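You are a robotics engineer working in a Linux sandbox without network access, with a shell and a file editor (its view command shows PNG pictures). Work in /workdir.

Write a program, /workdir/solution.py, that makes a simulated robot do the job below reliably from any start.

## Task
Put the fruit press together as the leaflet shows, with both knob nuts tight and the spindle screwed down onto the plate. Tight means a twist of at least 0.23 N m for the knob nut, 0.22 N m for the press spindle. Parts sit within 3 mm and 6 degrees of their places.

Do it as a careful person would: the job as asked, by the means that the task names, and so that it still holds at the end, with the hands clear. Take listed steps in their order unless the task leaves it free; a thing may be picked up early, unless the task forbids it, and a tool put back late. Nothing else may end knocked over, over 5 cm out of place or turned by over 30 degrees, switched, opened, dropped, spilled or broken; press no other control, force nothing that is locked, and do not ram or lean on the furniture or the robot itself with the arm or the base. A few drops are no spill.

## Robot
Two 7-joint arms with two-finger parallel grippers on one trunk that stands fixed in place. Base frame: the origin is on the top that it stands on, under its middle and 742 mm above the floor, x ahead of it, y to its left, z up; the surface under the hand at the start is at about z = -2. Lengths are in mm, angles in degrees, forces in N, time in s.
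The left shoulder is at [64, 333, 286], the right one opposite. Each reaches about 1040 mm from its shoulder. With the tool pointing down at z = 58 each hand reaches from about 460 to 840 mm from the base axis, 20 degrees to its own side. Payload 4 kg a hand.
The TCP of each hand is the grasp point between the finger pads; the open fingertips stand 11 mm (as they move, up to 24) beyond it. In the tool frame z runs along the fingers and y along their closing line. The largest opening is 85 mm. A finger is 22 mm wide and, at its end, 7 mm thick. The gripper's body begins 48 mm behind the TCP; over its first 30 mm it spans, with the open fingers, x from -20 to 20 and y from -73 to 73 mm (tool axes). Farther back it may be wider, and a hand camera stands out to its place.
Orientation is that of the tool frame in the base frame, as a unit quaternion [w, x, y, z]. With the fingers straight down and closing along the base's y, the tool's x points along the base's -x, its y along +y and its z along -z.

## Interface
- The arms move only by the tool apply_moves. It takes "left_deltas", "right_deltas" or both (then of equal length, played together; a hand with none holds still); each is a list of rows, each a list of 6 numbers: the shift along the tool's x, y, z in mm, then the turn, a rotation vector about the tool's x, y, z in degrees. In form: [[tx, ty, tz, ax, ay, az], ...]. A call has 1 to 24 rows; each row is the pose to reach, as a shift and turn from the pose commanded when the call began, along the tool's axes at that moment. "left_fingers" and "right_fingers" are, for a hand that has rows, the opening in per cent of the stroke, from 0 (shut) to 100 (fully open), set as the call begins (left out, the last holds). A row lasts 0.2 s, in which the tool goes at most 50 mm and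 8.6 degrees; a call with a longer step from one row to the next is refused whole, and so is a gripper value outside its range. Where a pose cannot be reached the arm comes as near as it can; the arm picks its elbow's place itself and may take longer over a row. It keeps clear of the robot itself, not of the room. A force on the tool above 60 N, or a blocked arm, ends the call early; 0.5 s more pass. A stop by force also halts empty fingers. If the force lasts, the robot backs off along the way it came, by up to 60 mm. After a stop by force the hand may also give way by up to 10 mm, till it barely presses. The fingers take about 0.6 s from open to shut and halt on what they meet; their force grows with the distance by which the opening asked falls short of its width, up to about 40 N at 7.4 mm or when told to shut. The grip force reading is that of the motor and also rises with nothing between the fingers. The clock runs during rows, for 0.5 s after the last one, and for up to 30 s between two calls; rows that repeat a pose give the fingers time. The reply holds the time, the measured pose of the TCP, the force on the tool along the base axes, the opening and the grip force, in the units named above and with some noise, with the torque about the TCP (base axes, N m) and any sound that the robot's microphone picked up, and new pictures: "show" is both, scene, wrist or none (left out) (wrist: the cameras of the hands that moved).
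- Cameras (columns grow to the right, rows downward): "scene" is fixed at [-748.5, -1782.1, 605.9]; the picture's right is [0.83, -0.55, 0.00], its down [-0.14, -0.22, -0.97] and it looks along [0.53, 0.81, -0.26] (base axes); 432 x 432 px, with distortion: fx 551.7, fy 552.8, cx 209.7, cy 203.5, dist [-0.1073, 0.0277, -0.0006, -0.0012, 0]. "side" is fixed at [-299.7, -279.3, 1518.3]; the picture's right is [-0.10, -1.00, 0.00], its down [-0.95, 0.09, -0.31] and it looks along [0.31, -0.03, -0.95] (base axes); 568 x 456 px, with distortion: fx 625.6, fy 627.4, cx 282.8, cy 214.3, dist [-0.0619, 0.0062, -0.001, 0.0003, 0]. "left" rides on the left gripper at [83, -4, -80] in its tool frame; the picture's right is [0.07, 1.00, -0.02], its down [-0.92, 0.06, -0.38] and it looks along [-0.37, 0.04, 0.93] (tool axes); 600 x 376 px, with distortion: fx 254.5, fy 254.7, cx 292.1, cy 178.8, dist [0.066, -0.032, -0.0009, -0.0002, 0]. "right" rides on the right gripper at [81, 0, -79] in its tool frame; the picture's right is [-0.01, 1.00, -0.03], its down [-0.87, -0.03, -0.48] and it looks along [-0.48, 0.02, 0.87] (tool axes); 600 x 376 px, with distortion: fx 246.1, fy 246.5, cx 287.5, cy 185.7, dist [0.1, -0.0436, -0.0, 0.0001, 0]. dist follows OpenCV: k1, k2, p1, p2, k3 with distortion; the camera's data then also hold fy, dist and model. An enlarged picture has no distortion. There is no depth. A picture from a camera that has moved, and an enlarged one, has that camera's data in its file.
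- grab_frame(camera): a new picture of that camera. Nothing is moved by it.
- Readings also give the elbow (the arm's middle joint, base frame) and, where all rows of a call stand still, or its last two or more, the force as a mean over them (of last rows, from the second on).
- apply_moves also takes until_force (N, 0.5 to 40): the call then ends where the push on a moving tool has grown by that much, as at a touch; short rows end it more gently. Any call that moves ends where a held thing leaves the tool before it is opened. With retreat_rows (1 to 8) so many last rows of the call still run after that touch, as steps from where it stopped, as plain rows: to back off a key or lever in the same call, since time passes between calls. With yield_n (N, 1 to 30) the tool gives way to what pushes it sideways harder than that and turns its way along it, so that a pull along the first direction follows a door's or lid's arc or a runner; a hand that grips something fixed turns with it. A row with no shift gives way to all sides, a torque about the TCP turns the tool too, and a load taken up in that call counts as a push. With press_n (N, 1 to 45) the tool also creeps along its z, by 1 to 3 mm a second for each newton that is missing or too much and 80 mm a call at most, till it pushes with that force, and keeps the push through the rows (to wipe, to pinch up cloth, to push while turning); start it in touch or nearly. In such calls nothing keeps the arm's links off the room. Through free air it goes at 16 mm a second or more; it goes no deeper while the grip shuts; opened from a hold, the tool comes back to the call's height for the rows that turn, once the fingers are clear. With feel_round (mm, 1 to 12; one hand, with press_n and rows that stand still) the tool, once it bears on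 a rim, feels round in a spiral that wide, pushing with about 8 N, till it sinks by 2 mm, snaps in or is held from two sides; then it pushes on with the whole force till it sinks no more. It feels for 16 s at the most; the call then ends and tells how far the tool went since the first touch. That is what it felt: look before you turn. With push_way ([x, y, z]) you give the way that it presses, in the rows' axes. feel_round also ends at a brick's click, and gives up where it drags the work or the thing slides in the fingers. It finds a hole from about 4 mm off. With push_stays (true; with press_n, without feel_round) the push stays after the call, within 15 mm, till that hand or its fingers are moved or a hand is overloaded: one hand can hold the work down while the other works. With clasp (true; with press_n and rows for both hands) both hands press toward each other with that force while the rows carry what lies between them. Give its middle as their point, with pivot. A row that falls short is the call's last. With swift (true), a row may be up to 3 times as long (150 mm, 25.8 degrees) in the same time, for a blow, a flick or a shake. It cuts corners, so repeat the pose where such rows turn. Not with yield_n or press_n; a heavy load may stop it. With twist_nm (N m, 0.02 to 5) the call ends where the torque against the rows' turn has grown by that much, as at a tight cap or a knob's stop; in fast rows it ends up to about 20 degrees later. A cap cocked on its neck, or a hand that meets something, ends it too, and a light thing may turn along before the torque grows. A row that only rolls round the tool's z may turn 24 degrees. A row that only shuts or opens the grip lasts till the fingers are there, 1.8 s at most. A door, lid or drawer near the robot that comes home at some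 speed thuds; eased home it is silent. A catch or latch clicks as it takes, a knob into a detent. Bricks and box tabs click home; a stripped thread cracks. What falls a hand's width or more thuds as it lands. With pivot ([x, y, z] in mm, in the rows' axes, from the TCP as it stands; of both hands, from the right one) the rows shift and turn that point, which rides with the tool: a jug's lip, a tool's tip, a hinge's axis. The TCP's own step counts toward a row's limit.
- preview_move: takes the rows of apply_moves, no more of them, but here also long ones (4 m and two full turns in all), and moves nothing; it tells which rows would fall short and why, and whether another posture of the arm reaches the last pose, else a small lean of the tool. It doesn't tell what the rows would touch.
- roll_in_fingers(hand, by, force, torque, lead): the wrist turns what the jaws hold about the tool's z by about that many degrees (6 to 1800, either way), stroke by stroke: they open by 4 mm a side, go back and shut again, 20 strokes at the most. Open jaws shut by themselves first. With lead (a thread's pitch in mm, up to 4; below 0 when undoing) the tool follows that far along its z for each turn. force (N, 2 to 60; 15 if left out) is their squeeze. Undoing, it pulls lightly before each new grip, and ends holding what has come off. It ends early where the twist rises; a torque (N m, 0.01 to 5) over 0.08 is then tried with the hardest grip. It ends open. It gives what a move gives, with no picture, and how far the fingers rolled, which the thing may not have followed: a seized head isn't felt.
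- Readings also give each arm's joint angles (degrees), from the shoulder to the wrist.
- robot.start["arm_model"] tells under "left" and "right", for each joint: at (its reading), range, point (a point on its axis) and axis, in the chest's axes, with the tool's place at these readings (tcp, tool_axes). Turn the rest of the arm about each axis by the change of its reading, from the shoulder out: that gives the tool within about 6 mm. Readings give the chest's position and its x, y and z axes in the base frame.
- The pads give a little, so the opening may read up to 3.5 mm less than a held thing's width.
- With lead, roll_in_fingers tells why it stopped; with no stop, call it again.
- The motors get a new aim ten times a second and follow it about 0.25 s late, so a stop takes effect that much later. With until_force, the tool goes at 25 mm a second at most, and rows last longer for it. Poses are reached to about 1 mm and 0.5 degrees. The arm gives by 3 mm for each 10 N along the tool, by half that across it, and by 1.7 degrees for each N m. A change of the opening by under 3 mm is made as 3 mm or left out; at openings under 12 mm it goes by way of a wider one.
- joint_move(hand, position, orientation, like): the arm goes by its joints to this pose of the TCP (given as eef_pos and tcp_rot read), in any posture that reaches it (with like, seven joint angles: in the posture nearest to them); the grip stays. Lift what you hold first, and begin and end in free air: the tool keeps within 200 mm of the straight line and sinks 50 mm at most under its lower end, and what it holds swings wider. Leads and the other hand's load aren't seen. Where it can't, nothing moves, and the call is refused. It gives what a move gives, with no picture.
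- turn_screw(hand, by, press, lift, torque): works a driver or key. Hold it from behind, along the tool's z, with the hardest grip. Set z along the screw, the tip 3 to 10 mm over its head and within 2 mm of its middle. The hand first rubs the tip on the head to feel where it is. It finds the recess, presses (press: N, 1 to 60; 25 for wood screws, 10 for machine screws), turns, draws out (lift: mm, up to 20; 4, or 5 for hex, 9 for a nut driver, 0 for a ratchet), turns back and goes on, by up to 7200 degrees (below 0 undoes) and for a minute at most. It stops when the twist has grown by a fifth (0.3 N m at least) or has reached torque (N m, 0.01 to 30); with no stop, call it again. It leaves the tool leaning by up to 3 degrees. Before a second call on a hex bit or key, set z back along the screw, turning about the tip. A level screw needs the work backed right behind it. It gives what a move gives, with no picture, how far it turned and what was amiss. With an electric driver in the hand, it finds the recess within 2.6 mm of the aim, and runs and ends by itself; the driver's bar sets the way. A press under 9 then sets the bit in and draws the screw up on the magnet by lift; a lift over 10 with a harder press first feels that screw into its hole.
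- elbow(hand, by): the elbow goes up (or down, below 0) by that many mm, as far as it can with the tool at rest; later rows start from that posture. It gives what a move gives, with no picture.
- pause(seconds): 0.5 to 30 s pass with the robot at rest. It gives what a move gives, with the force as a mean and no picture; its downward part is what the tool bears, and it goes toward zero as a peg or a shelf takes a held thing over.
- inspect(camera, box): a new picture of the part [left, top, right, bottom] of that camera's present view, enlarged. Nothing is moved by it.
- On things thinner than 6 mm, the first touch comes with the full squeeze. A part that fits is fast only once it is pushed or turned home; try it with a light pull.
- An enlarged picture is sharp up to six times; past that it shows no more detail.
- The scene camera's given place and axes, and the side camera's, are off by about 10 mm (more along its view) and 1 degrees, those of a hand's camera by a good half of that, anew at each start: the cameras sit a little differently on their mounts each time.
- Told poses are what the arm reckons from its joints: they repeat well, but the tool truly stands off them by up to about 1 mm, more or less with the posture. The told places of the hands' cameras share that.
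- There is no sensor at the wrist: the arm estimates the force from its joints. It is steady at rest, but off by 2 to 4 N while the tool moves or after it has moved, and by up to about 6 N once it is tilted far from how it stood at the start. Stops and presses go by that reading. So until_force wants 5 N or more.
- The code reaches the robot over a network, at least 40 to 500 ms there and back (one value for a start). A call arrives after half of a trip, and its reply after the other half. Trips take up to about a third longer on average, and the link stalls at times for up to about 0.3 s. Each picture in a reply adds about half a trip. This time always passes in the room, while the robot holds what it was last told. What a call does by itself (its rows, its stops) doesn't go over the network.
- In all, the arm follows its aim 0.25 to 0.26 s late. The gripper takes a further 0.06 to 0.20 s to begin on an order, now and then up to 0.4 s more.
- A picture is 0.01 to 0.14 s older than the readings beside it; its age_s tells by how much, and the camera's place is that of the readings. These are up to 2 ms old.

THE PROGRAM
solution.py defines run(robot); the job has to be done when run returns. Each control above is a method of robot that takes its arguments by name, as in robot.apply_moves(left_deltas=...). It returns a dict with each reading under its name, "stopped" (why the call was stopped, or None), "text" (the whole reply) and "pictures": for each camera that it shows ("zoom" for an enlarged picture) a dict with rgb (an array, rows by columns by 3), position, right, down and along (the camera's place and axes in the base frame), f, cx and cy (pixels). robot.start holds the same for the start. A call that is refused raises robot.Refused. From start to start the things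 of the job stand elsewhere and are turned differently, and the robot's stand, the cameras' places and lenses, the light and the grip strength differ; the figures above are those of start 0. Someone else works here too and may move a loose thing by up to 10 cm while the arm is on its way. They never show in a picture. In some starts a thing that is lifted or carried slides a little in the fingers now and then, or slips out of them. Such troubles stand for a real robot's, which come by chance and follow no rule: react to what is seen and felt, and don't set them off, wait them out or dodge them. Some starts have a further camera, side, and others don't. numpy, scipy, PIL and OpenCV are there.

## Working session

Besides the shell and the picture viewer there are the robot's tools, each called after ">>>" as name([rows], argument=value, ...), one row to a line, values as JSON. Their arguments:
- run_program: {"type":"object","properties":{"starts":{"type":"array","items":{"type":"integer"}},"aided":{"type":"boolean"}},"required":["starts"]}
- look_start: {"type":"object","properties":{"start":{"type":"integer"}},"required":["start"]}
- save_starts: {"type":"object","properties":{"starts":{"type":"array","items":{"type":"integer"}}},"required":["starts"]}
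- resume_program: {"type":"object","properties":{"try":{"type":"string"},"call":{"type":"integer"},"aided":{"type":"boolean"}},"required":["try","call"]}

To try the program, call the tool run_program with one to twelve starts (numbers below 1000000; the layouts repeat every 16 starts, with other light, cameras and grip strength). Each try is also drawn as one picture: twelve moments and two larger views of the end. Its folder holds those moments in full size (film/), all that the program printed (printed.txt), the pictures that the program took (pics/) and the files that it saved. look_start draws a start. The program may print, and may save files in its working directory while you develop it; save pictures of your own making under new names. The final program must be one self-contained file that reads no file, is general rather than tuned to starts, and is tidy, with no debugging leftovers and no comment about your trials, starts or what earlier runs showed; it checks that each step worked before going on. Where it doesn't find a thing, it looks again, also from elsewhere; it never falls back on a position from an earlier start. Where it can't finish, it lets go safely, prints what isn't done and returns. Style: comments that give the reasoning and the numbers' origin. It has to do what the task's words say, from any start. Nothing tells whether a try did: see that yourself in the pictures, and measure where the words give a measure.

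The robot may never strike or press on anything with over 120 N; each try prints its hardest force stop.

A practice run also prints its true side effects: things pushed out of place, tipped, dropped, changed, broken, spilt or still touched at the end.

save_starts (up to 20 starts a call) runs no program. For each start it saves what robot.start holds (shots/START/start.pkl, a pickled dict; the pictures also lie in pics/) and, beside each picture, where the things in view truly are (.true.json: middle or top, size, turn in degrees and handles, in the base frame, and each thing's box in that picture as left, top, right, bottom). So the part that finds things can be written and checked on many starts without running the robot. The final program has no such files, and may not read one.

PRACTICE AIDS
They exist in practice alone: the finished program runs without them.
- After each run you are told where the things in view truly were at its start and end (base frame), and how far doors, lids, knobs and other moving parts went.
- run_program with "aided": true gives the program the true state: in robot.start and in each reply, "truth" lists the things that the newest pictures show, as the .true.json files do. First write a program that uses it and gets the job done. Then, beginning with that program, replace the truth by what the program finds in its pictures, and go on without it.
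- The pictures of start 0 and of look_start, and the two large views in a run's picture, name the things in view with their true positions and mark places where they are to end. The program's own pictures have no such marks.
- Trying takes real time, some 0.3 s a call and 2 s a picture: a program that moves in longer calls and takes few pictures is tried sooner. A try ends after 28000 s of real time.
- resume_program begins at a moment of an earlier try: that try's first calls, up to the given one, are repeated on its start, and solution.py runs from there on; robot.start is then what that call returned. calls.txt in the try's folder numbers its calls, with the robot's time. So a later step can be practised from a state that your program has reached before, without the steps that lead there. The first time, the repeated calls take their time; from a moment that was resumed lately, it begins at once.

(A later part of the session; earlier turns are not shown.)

```bash
cd /workdir && cat src/90_job.py
```

```text
# ------------------------------------------------------------------------------ fitting

# A Place tells which arms may set a thing at a pose. On its way down the thing meets its
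# counterpart `gate` above that pose. A loose counterpart, the `guide`, is looked at again at the
# last moment. The fingers let go `short` above the pose, after a clockwise turn by `stroke`.
# Where nothing leads a thing to the middle of its place, the place is `roomy`.
Place = namedtuple("Place", "arms pose gate guide short stroke roomy", defaults=(0, None, 0, 0, False))
Plan = namedtuple("Plan", "cost arm grip goal")


class Fitter(Bench):
    """Takes things, sets them in and screws them tight."""

    HOVER = 70  # from this far above a grip the camera sees the thing between the fingers
    TOUCH = 12  # N; three times the error of the force reading
    TIGHT = 0.3  # N m; what is asked, and 0.07 for the drift of the reading's zero

    def __init__(self, robot):
        super().__init__(robot)
        self.tried = Counter()

    @staticmethod
    def approach(thing, arm, grip):
        """Grips from much the same side count as one when it comes to trying another."""
        return thing, arm, round((thing.pose @ grip.pose).yaw / 60) % 6

    def plans(self, thing, place, ghosts=()):
        """All ways to take a thing and set it at a place, best first."""
        turns = range(0, 360, 360 // thing.symmetry if thing.symmetry and not place.stroke else 20)
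        plans = []
        for arm in place.arms:
            obstacles, known = self.obstacles(arm, thing), {}

            def setting(pose, opening):
                key = tuple(np.round(np.r_[pose.p, 100 * pose.R[:, 0]]))
                if key not in known:
                    known[key] = self.effort(arm, pose, opening, max(place.gate + 25, self.HOVER), [*obstacles, *ghosts])
                return known[key]
            for grip in thing.grips():
                start = thing.pose @ grip.pose
                taking = (self.effort(arm, start, grip.opening, max(thing.rise + 30, self.HOVER), obstacles) + grip.cost
                          + 4 * self.tried[self.approach(thing, arm, grip)] + 7 * self.arms.index(arm))
                for goal in map(place.pose.spun, turns if taking < np.inf else ()):
                    cost = taking + max(setting(goal.raised(place.short).spun(-angle) @ grip.pose, grip.opening)
                                        for angle in range(0, place.stroke + 1, 20))
                    if cost < np.inf:
                        spin = abs(arm.joints(goal.raised(place.short) @ grip.pose)[6] - arm.joints(start)[6])
                        plans.append(Plan(cost + spin / 200, arm, grip, goal))
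        return sorted(plans, key=lambda plan: plan.cost)

    def take(self, thing, plan):
        arm, grip = plan.arm, plan.grip
        self.tried[self.approach(thing, arm, grip)] += 1
        self.travel(arm, (thing.pose @ grip.pose).raised(self.HOVER), grip.opening)
        for reach, height in ((8, 38), (3, 0)):
            if not self.confirm(arm, thing, reach):
                self.refind(arm, thing)
                raise Trouble(f"the {thing.name} had to be looked for")
            arm.go((thing.pose @ grip.pose).raised(height), 5, until_force=self.TOUCH)
        arm.trim(thing.pose @ grip.pose, 0.8)
        arm.shut(thing, grip)
        arm.load, arm.grip, arm.hold, thing.stood = thing, grip, arm.pose.inverse() @ thing.pose, thing.pose
        arm.go(arm.aim.raised(thing.rise + 30), 10)
        self.confirm_hold(arm)

    def put(self, arm, place):
        """Sets the load in and lets go. If it catches on a rim, it is lifted and tried again,
        first as it is then seen, next a little to each side, and most of all along the line of sight."""
        thing, guide = arm.load, place.guide or Thing(Pose())
        seat = guide.pose.inverse() @ place.pose

        def above(height):
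            return (guide.pose @ seat).raised(height) @ arm.hold.inverse()
        self.travel(arm, above(place.gate + 25))
        self.confirm_hold(arm)
        for along, across in ((0, 0), (0, 0), (1.3, 0), (-1.3, 0), (0, 1), (0, -1), (2.6, 0), (-2.6, 0)):
            arm.go(above(place.gate + 4), 6)
            if place.guide:
                self.confirm(arm, guide)
            self.confirm_hold(arm)
            arm.trim(above(place.gate + 4).shifted(thing.play * turn(z=arm.aim.yaw) @ (along, across, 0)))
            if (self.catch if place.stroke else self.sink)(arm, place._replace(pose=guide.pose @ seat)):
                self.release(arm, arm.grip.opening)
                thing.pose = upright((*(guide.pose @ seat).p[:2], thing.pose.p[2] if place.stroke else
                                      (guide.pose @ seat).p[2]), thing.pose.yaw)
                return
        raise Trouble(f"the {thing.name} doesn't go in")

    def sink(self, arm, place):
        """Lowers the load till it bears on something; True if that is as deep as it should be."""
        def height():
            return arm.load.pose.p[2] - place.pose.p[2] - place.short
        arm.follow(arm.way(arm.aim.raised(-height() - 5), 3), until_force=self.TOUCH)
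        if height() < arm.load.slack:
            self.confirm_hold(arm)  # it might have stayed on the rim while the fingers slid on
        if height() >= arm.load.slack:
            return False
        if place.roomy:  # the arm gives sideways as it bears down
            arm.trim(place.pose.raised(height() + 1) @ arm.hold.inverse())
        return True

    def catch(self, arm, place):
        """Drops a thread into its lead-in and turns it under a light push; True if it then
        holds against a pull."""
        thing, start = arm.load, arm.aim
        push = dict(press_n=8, push_way=(-arm.aim.R[2]).tolist())
        arm.follow([arm.aim] * int(5 + 3 * place.gate), **push)
        axis, step = Pose(place.pose.p), 20 if start.lean > 179.9 else 8
        turns = [axis.spun(-angle) @ axis.inverse() for angle in np.linspace(0, place.stroke, 2 + place.stroke // step)]
        arm.follow([about @ arm.aim for about in turns[1:]], **push)
        # The push has left the robot's aim about 3 mm too deep, so 8 mm up pull with some 15 N.
        depth = arm.pose.p[2]
        arm.follow([arm.aim.raised(z) for z in (2, 4, 6, 8, 8, 8)])
        if arm.pose.p[2] < depth + 2:
            return True
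        arm.go(turns[-1] @ start, 4)
        arm.follow([about @ start for about in turns[::-1]])
        return False

    def release(self, arm, opening):
        arm.load = None
        arm.set_fingers(opening)
        arm.go(arm.aim.raised(self.HOVER), 12)

    def stopovers(self, thing):
        """Places to set a thing down meanwhile. A stave stands only in the rack. The table is
        known to be bare only between the parts of the kit and right beside the thing."""
        if isinstance(thing, (Stave, Spindle)):
            seats = [other.stood for other in self.things if type(other) is type(thing)
                     and self.vacant(other.stood.p, *(t for t in self.things if type(t) is not type(thing)))]
            return [Place(self.arms, seat.spun(angle), thing.rise - 10) for seat in [thing.pose] + seats for angle in (0, 180)]
        grid = self.chart.points(self.table)[::8, ::8].reshape(-1, 3)
        grid = grid[(Delaunay(np.array(self.spread)[:, :2]).find_simplex(grid[:, :2]) >= 0)
                    | (np.linalg.norm(grid - thing.pose.p, axis=1) < 60)]
        options = []
        for yaw in range(0, 360 // thing.symmetry, 30) if thing.symmetry else [0]:
            cover = grid[:, None] + upright((0, 0, 0), yaw)(np.vstack([thing.rims() * (k, k, 0) for k in (0, 0.5, 1)])[::2])
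            room = np.min([other.distance(cover).min(1) for other in self.obstacles(self.arms[0], thing)], axis=0)
            worth = np.minimum(room, 40) - np.abs(np.linalg.norm(grid - self.arms[0].foot, axis=1) - 420) / 10
            options += [(worth[i], upright(grid[i], yaw)) for i in np.flatnonzero(room > 8)]
        return [Place(self.arms, pose) for _, pose in sorted(options, key=lambda option: -option[0])]

    def carry(self, thing, place):
        """Brings a thing to a place, by way of a stopover if no grip suits both ends."""
        plans = self.plans(thing, place)
        for stopover in () if plans else self.stopovers(thing):
            if self.plans(thing, stopover) and self.plans(type(thing)(stopover.pose, self.scale), place):
                self.carry(thing, stopover)
                plans = self.plans(thing, place)
                break
        if not plans:
            raise Trouble(f"no grip on the {thing.name} suits its place")
        self.take(thing, plans[0])
        self.put(plans[0].arm, place._replace(pose=plans[0].goal))
        return plans[0].arm

    def arrived(self, thing, pose):
        """Whether a thing is at a pose already. A lost one is looked for there, then all round."""
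        arm, last = self.arms[0], thing.pose
        if thing.lost and np.linalg.norm((last.p - pose.p)[:2]) < 15:
            thing.pose = upright(pose.p, last.yaw)
            self.travel(arm, self.lookouts(arm, pose.p + thing.height * UP, 260)[0], STROKE)
            thing.lost = not self.confirm(arm, thing, 4)
        if thing.lost:
            thing.pose = upright((*last.p[:2], thing.stood.p[2]), last.yaw)
            self.refind(arm, thing)
            thing.lost = False
        return np.linalg.norm((thing.pose.p - pose.p)[:2]) < 15

    def install(self, thing, place):
        """Brings a thing to its place, unless it is already there, and sees that it sits there."""
        if not self.arrived(thing, place.pose) and not self.confirm(self.carry(thing, place), thing, 4):
            thing.lost = True
            raise Trouble(f"the {thing.name} isn't seen in its place")

    def tighten(self, thing, seat):
        """Screws a caught thread down to the height `seat` in half turns, and tight."""
        arm, pitch, idle = self.arms[0], thing.PITCH * self.scale, []
        grip = min(thing.grips(), key=lambda grip: (grip.cost, abs(grip.pose.yaw)))
        azimuth = bearing(thing.pose.p - arm.foot)
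        for stroke in range(30):
            # Each stroke ends with the camera a quarter turn clockwise from the arm's plane.
            angle = 150 + wrap(thing.pose.yaw - azimuth - 60, 180) if thing.symmetry or stroke else 180
            thing.pose = upright(thing.pose.p, azimuth - 90 + angle)
            # A stop comes 0.25 s late, so the last stretch is turned slowly. Rolling makes the
            # elbow drift, and only rolling back at the same rate undoes that.
            step = 22.5 if thing.pose.p[2] - pitch * angle / 360 > seat + 1.5 else 5
            if stroke == 0 or abs(arm.angles[2]) > 135:
                self.travel(arm, (thing.pose @ grip.pose).raised(38), grip.opening)
            else:
                arm.roll(30 - (thing.pose.yaw - arm.aim.yaw + 30) % 360, step)
            pose, seen = self.measure(arm, thing, (0, 0, 1.5, 0, 0, 3 * bool(thing.symmetry)), 4)
            if seen > self.SEEN:
                thing.pose = pose
            arm.go(thing.pose @ grip.pose, 6)
            idle = idle or [arm.torque[2]]
            arm.shut(thing, grip)
            start, tight = arm.pose.yaw, False
            if arm.roll(angle, step, pitch, twist_nm=0.4):
                tight = self.bites(arm, thing, np.median(idle))
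            else:
                idle.append(arm.torque[2])  # what a free-running thread reads
            turned = (start - arm.pose.yaw + 30) % 360 - 30
            thing.pose = thing.pose.spun(-turned).raised(-pitch * turned / 360)
            if tight:
                self.release(arm, grip.opening)
                if thing.pose.p[2] > seat + 3:
                    raise Trouble(f"the {thing.name} is fast {thing.pose.p[2] - seat:.0f} mm above its seat")
                return
            arm.set_fingers(grip.opening)
            if thing.DUCK:
                arm.go(arm.aim.raised(thing.DUCK), 16)
        raise Trouble(f"the {thing.name} doesn't come tight")

    def bites(self, arm, thing, idle):
        """Turns on in small steps; True once the mean of the latest twists is above TIGHT
        by twice its standard error."""
        twists = []
        for _ in range(25):
            arm.follow([arm.aim @ upright((0, 0, 0), thing.CREEP)] * 2)
            twists.append(arm.torque[2] - idle)
            if any(np.mean(twists[-n:]) > self.TIGHT + 2 * thing.SCATTER / np.sqrt(n) for n in range(3, len(twists) + 1)):
                print('twists', np.array(twists))
                return True
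        return False

    def back_off(self):
        """Puts back what a hand still holds, and brings the hands up into free air."""
        for arm in self.arms:
            if arm.load:
                arm.go(arm.aim.raised(30), 6)
                self.put(arm, Place([arm], arm.load.stood, arm.load.rise - 10))
            elif not arm.parked:
                arm.set_fingers(max(arm.opening + 8, 20))
                if arm.reaches(arm.aim.raised(self.HOVER)) and arm.aim.p[2] < 300:
                    arm.go(arm.aim.raised(self.HOVER), 12)

    def let_go(self):
        """Lowers what could not be put anywhere until it rests, so that it doesn't fall."""
        for arm in self.arms:
            if arm.load:
                arm.follow(arm.way(arm.aim.raised(self.table - arm.load.pose.p[2]), 5), until_force=self.TOUCH)
                self.release(arm, arm.grip.opening)


# ------------------------------------------------------------------------------ the job

class Job(Fitter):
    """The leaflet's steps. Each may be called again after it has run into trouble."""

    # The slot at the tab comes first. Those next to the posts follow while there is still
    # room for the fingers beside them.
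    SLOTS = (0, 90, 270, 180, 45, 315, 135, 225)

    def steps(self):
        return [("finding the parts", self.lay_out), ("the stave ring", self.set_ring),
                *[(f"stave {number + 1}", partial(self.set_stave, number)) for number in range(8)],
                ("the hoop", self.set_hoop), ("the plate", self.set_plate), ("the beam", self.set_beam),
                *[(f"knob nut {number + 1}", partial(self.set_nut, number)) for number in range(2)],
                ("the spindle", self.set_spindle)]

    def lay_out(self):
        self.survey()
        self.ring, self.beam, self.plate, self.hoop, rack, block = map(self.find, (Ring, Beam, Plate, Hoop, Rack, Block))
        self.staves = [Stave(rack.at(*seat), self.scale) for seat in Rack.SEATS]
        self.things += self.staves
        self.nuts = [self.find(Nut), self.find(Nut)]
        self.spindle = self.find(Spindle, lambda points: block.distance(points) < -32 * self.scale, 6)
        self.spread = [thing.pose.p for thing in self.things[1:]]
        self.find_leaflet()
        self.gauge_posts()

    def gauge_posts(self):
        """The two studs fix the press's place far better than its outline does."""
        arm = self.arms[0]
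        for pose in self.lookouts(arm, self.press.pose.p, 400):
            self.travel(arm, pose, STROKE)
            if self.confirm(arm, self.press, 8):
                break
        else:
            raise Trouble("the press base isn't where it seemed to be")
        self.studs = [Stud(self.press.at(0, y, Press.STUD), self.scale) for y in Press.POSTS]
        for stud in self.studs:
            if not self.pinpoint(stud, lambda yaw: Pose(stud.pose.p + 35 * UP, hand_axes(yaw))):
                raise Trouble("a post's stud isn't seen")
        first, second = (stud.pose.p for stud in self.studs)
        print('studs', first, second, np.linalg.norm(second - first) - np.ptp(Press.POSTS) * self.scale, self.table, self.scale)
        if abs(np.linalg.norm(second - first) - np.ptp(Press.POSTS) * self.scale) > 2.5:
            raise Trouble("the studs don't seem to be as far apart as the beam's holes")
        self.press.pose = upright((first + second) / 2 - Press.STUD * self.scale * UP, bearing(second - first) - 90)

    def on_axis(self, z, gate, **more):
        """A place on the press's axis. Only the main arm has measured where that is."""
        return Place(self.arms[:1], self.press.at(z=z), gate * self.scale, **more)

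    def slot(self, angle):
        pose = self.ring.at(*Ring.SLOTS * heading(angle)[:2], Ring.TOP - Stave.TENON, angle)
        return Place(self.arms, pose, Stave.TENON * self.scale, self.ring)

    def set_ring(self):
        self.install(self.ring, self.on_axis(Press.FLOOR, Press.RIM - Press.FLOOR, roomy=True))
        self.sort_staves()

    def sort_staves(self):
        """Shares the staves out to the slots so that the wrists have the easiest time."""
        ghosts = [Stave(self.slot(angle).pose, self.scale) for angle in self.SLOTS]
        costs = [[min([plan.cost for plan in self.plans(stave, self.slot(angle), ghosts[:number])], default=500 - 20 * number)
                  for stave in self.staves] for number, angle in enumerate(self.SLOTS)]
        self.staves = [self.staves[index] for index in linear_sum_assignment(costs)[1]]

    def set_stave(self, number):
        self.install(self.staves[number], self.slot(self.SLOTS[number]))

    def handiest(self, arm, poses, opening, dislikes=0.0, touched=None):
        """The one of these poses that the arm takes most easily from where it is."""
        obstacles = self.obstacles(arm, *(touched or [self.hoop, *self.staves]))
        costs = np.array([self.effort(arm, pose, opening, 0, obstacles) for pose in poses]) + dislikes
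        if min(costs) == np.inf:
            raise Trouble("the hand has no room over the press")
        return poses[np.argmin([cost if cost == np.inf else cost + abs(arm.joints(pose)[6] - arm.angles[6]) / 50
                                for cost, pose in zip(costs, poses)])]

    def overlook(self, point, distance):
        """Brings the main arm's camera straight above a point."""
        arm = self.arms[0]
        self.travel(arm, self.handiest(arm, [arm.facing(point, distance, yaw) for yaw in range(0, 360, 15)], STROKE), STROKE)

    def set_hoop(self):
        """The inner finger meets the staves' tops when the hoop has only just passed their bevels,
        so it is let go there. It is a push fit, and the loose staves let it tip. So its highest
        side is pressed down, harder if need be, and it is drawn to the middle, by turns."""
        arm, hoop, ring = self.arms[0], self.hoop, self.ring
        level = (Ring.TOP + Stave.SHOULDER - Stave.TENON) * self.scale
        seat, force = self.press.at(z=Press.FLOOR).raised(level), 24
        if not self.arrived(hoop, seat):
            self.carry(hoop, Place(self.arms, ring.pose.raised(level), (Stave.TOP - Stave.SHOULDER) * self.scale,
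                                   short=25 * self.scale))
        ring.filled, slots = True, [Ring.SLOTS * self.scale * heading(angle) for angle in self.SLOTS]
        for leeway in np.linspace(1.0, 2.0, 14):  # of the 3 mm that are allowed
            self.see_basket(arm, seat)
            height, slope = hoop.pose.p[2] - seat.p[2], -hoop.radius * hoop.pose.R[:2, 2]
            astray = (hoop.pose.p - ring.pose.p)[:2]
            print('hoop', hoop.pose.p - seat.p, slope, (ring.pose.p - seat.p)[:2], round(ring.pose.yaw - seat.yaw, 1))
            if height + np.linalg.norm(slope) > 2.5:
                self.press_hoop(arm, seat, bearing(slope), force)
                force = min(force + 6, 40)
            elif height - np.linalg.norm(slope) < -3:
                self.pinch_basket(arm, seat, bearing(slope), rock=4)
            elif np.linalg.norm(astray) > leeway + 0.3:
                self.pinch_basket(arm, seat, bearing(-astray))
            elif max(np.linalg.norm((ring.pose(slot) - seat(slot))[:2]) for slot in slots) > leeway:
                self.centre_basket(arm)
            else:
                return
        raise Trouble("the hoop doesn't settle on the staves' shoulders")

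    def see_basket(self, arm, seat):
        """The hoop's tilt takes views from all round, and so does what shows of the ring."""
        self.overlook(seat.p, 270)
        self.hoop.pose, stances = seat, [arm.aim.shifted(55 * heading(seat.yaw + a)) for a in (0, 120, 240)]
        guesses = [(*(aside * heading(a))[:2], z, *(tip * heading(a + 90))) for z in (-3, 8, 19)
                   for aside, tip, a in [(0, 0, 0), *product([6], (2, 12), self.SLOTS)]]
        pose, seen = self.measure(arm, self.hoop, (3, 3, 6, 5, 5, 0), 6, seat, np.array(guesses), stances)
        if seen < self.SEEN:
            raise Trouble("the hoop isn't seen round the staves")
        self.hoop.pose = pose
        if not self.confirm(arm, self.ring, 4, stances[::-1]):
            raise Trouble("the ring isn't seen under the staves")

    def press_hoop(self, arm, seat, side, force):
        """Presses on the rim with the fingertips, astride the stave that is nearest to a side.
        They draw the hoop to the middle on the way, or its far side would miss the shoulders."""
        hoop, opening, poses, dislikes = self.hoop, 34 * self.scale + 5, [], []
        for slot, half in product(self.ring.pose.yaw + np.array(self.SLOTS), (0, 180)):
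            # From 53 outward, the fingertips cover the rim and miss the corners of the next staves.
            rim = hoop.pose(hoop.pose.R.T @ heading(slot) * (53, 53, 0) * self.scale + hoop.height * UP)
            poses.append(Pose(rim + 11 * heading(slot) + fingertip(opening) * UP, hand_axes(slot + half)))
            dislikes.append(abs(wrap(slot - side)))
        touch = self.handiest(arm, poses, opening, dislikes)
        self.travel(arm, touch.raised(50), opening)
        arm.go(touch.raised(10), 12)
        drop = touch.p[2] - fingertip(opening) - hoop.height - seat.p[2]
        middle = touch.shifted((self.ring.pose.p - hoop.pose.p) * (1, 1, 0) * np.clip(drop / 10, 0, 1))
        corners = [touch.raised(-1), middle.raised(-2 - max(drop, 0) / 3), middle.raised(-drop - 0.3 * force)]  # the arm's give
        arm.follow([pose for a, b in zip([arm.aim] + corners, corners) for pose in arm.way(b, 2.5, a)], until_force=force)
        print('pressed', round(wrap(bearing(touch.p - seat.p) - self.ring.pose.yaw)), arm.pose.p - middle.p, arm.pose.p[2] - fingertip(opening) - self.hoop.height - seat.p[2], arm.force)
        for _ in range(2):
            arm.follow(arm.way(Pose((*arm.pose.p[:2], touch.p[2] + 50), touch.R), 10))

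    def pinch_basket(self, arm, seat, side, rock=0):
        """Pinching a stave against the hoop stands both upright in the hand's middle.
        Rocking it outward in its slot lifts the hoop's far side over the shoulders."""
        slots = [(slot, half) for slot in self.SLOTS if slot % 180 != 90 for half in (90, -90)]  # not at the posts
        grips = [self.hoop.pinch(55.1 * heading(slot) + 6 * UP, slot + half, 0, 14.2, 26) for slot, half in slots]
        opening, middle = grips[0].opening, upright((*self.ring.pose.p[:2], seat.p[2]), self.ring.pose.yaw)
        goal = self.handiest(arm, [middle @ grip.pose for grip in grips], opening,
                             [abs(wrap(seat.yaw + slot - side)) for slot, _ in slots])
        self.travel(arm, goal.raised(self.HOVER), opening)
        arm.go(goal, 5, until_force=self.TOUCH)
        arm.trim(goal)
        arm.set_fingers(0)
        if rock:
            tenon = self.slot(bearing(goal.p - seat.p) - seat.yaw).pose.raised(Stave.TENON * self.scale)
            arm.follow([tenon @ Pose(R=turn(y=rock * share)) @ tenon.inverse() @ arm.aim
                        for share in np.minimum(np.r_[1:8, 7:-1:-1, 0] / 4, 1)])
        print('pinched', round(wrap(bearing(goal.p - seat.p) - seat.yaw)), rock, arm.pose.p - goal.p, arm.opening, arm.force)
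        self.release(arm, opening)

    def centre_basket(self, arm):
        """The ring has more play in the pan than is allowed, so it is slid to the middle by its tab."""
        ring = self.ring
        grips = [ring.pinch((94, 0, 13), 0, tilt, 22, 14) for tilt in range(-20, 21, 10)]
        poses = [ring.pose @ grip.pose for grip in grips]
        goal = self.handiest(arm, poses, grips[0].opening, [grip.cost for grip in grips], [ring])
        self.travel(arm, goal.raised(self.HOVER), grips[0].opening)
        arm.go(goal, 5, until_force=self.TOUCH)
        arm.trim(goal)
        arm.shut(ring, grips[0])
        print('pinched', 'tab', arm.pose.p - goal.p, arm.opening, arm.force)
        middle = arm.pose.inverse()(ring.pose.p)
        goal = upright((*self.press.pose.p[:2], ring.pose.p[2]), self.press.pose.yaw) @ ring.pose.inverse() @ arm.pose
        for _ in range(6):  # joints and ring stick, so the aim is moved on by what is still missing
            miss, skew = goal.p - arm.pose.p, turn_vector(goal.R @ arm.pose.R.T)[2]
            if max(np.linalg.norm(miss[:2]), np.linalg.norm((goal(middle) - arm.pose(middle))[:2])) < 0.3:
                break
            arm.follow([arm.aim.shifted(0.7 * miss).spun(0.7 * skew)] * 2)
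        self.release(arm, grips[0].opening)

    def set_plate(self):
        """The plate has play in the basket, so it is set again until it is under the spindle."""
        arm, place = self.arms[0], self.on_axis(Press.FLOOR + Ring.TOP, Stave.TOP - Stave.TENON, roomy=True)
        for _ in range(4):
            if self.arrived(self.plate, place.pose):
                self.plate.pose = Pose((*self.plate.pose.p[:2], place.pose.p[2]))
                seen = self.pinpoint(self.plate, partial(arm.facing, place.pose.p, 300))
                print('plate', seen, self.plate.pose.p - place.pose.p)
                if seen and np.linalg.norm((self.plate.pose.p - place.pose.p)[:2]) < 1.7:
                    return
            self.carry(self.plate, place)
        raise Trouble("the plate doesn't stay in the basket's middle")

    def set_beam(self):
        self.install(self.beam, self.on_axis(Press.SHOULDER, Press.STUD - Press.SHOULDER))

    def screw(self, thing, mouth, seat):
        """Starts a thread at its mouth, unless it is already there, and runs it down to a seat."""
        lead_in = thing.LEAD_IN * self.scale
        if not self.arrived(thing, mouth.raised(-lead_in)):
            self.carry(thing, Place(self.arms[:1], mouth.raised(-lead_in), lead_in, stroke=180))
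        self.tighten(thing, seat.p[2])

    def set_nut(self, number):
        self.screw(self.nuts[number], self.studs[number].pose, self.press.at(z=Press.SHOULDER + Beam.TOP))

    def set_spindle(self):
        self.screw(self.spindle, self.press.at(z=Press.SHOULDER + Beam.BUSH),
                   self.press.at(z=Press.FLOOR + Ring.TOP + Plate.TOP))

    def work(self, name, step, tries=6):
        """Tries a step until it has worked; False if it never does."""
        for number in range(tries):
            try:
                if number:
                    self.back_off()
                step()
                return True
            except (Trouble, self.robot.Refused) as trouble:
                print(f"Trouble with {name}: {trouble}")
        return False


def run(robot):
    job = Job(robot)
    steps = job.steps()
    while steps and job.work(*steps[0]):
        del steps[0]
    if not job.work("clearing the hands", job.back_off, 1):
        job.work("letting go", job.let_go, 1)
    print("Not done: " + ", ".join(name for name, _ in steps) if steps else "The press is put together and tight.")
```

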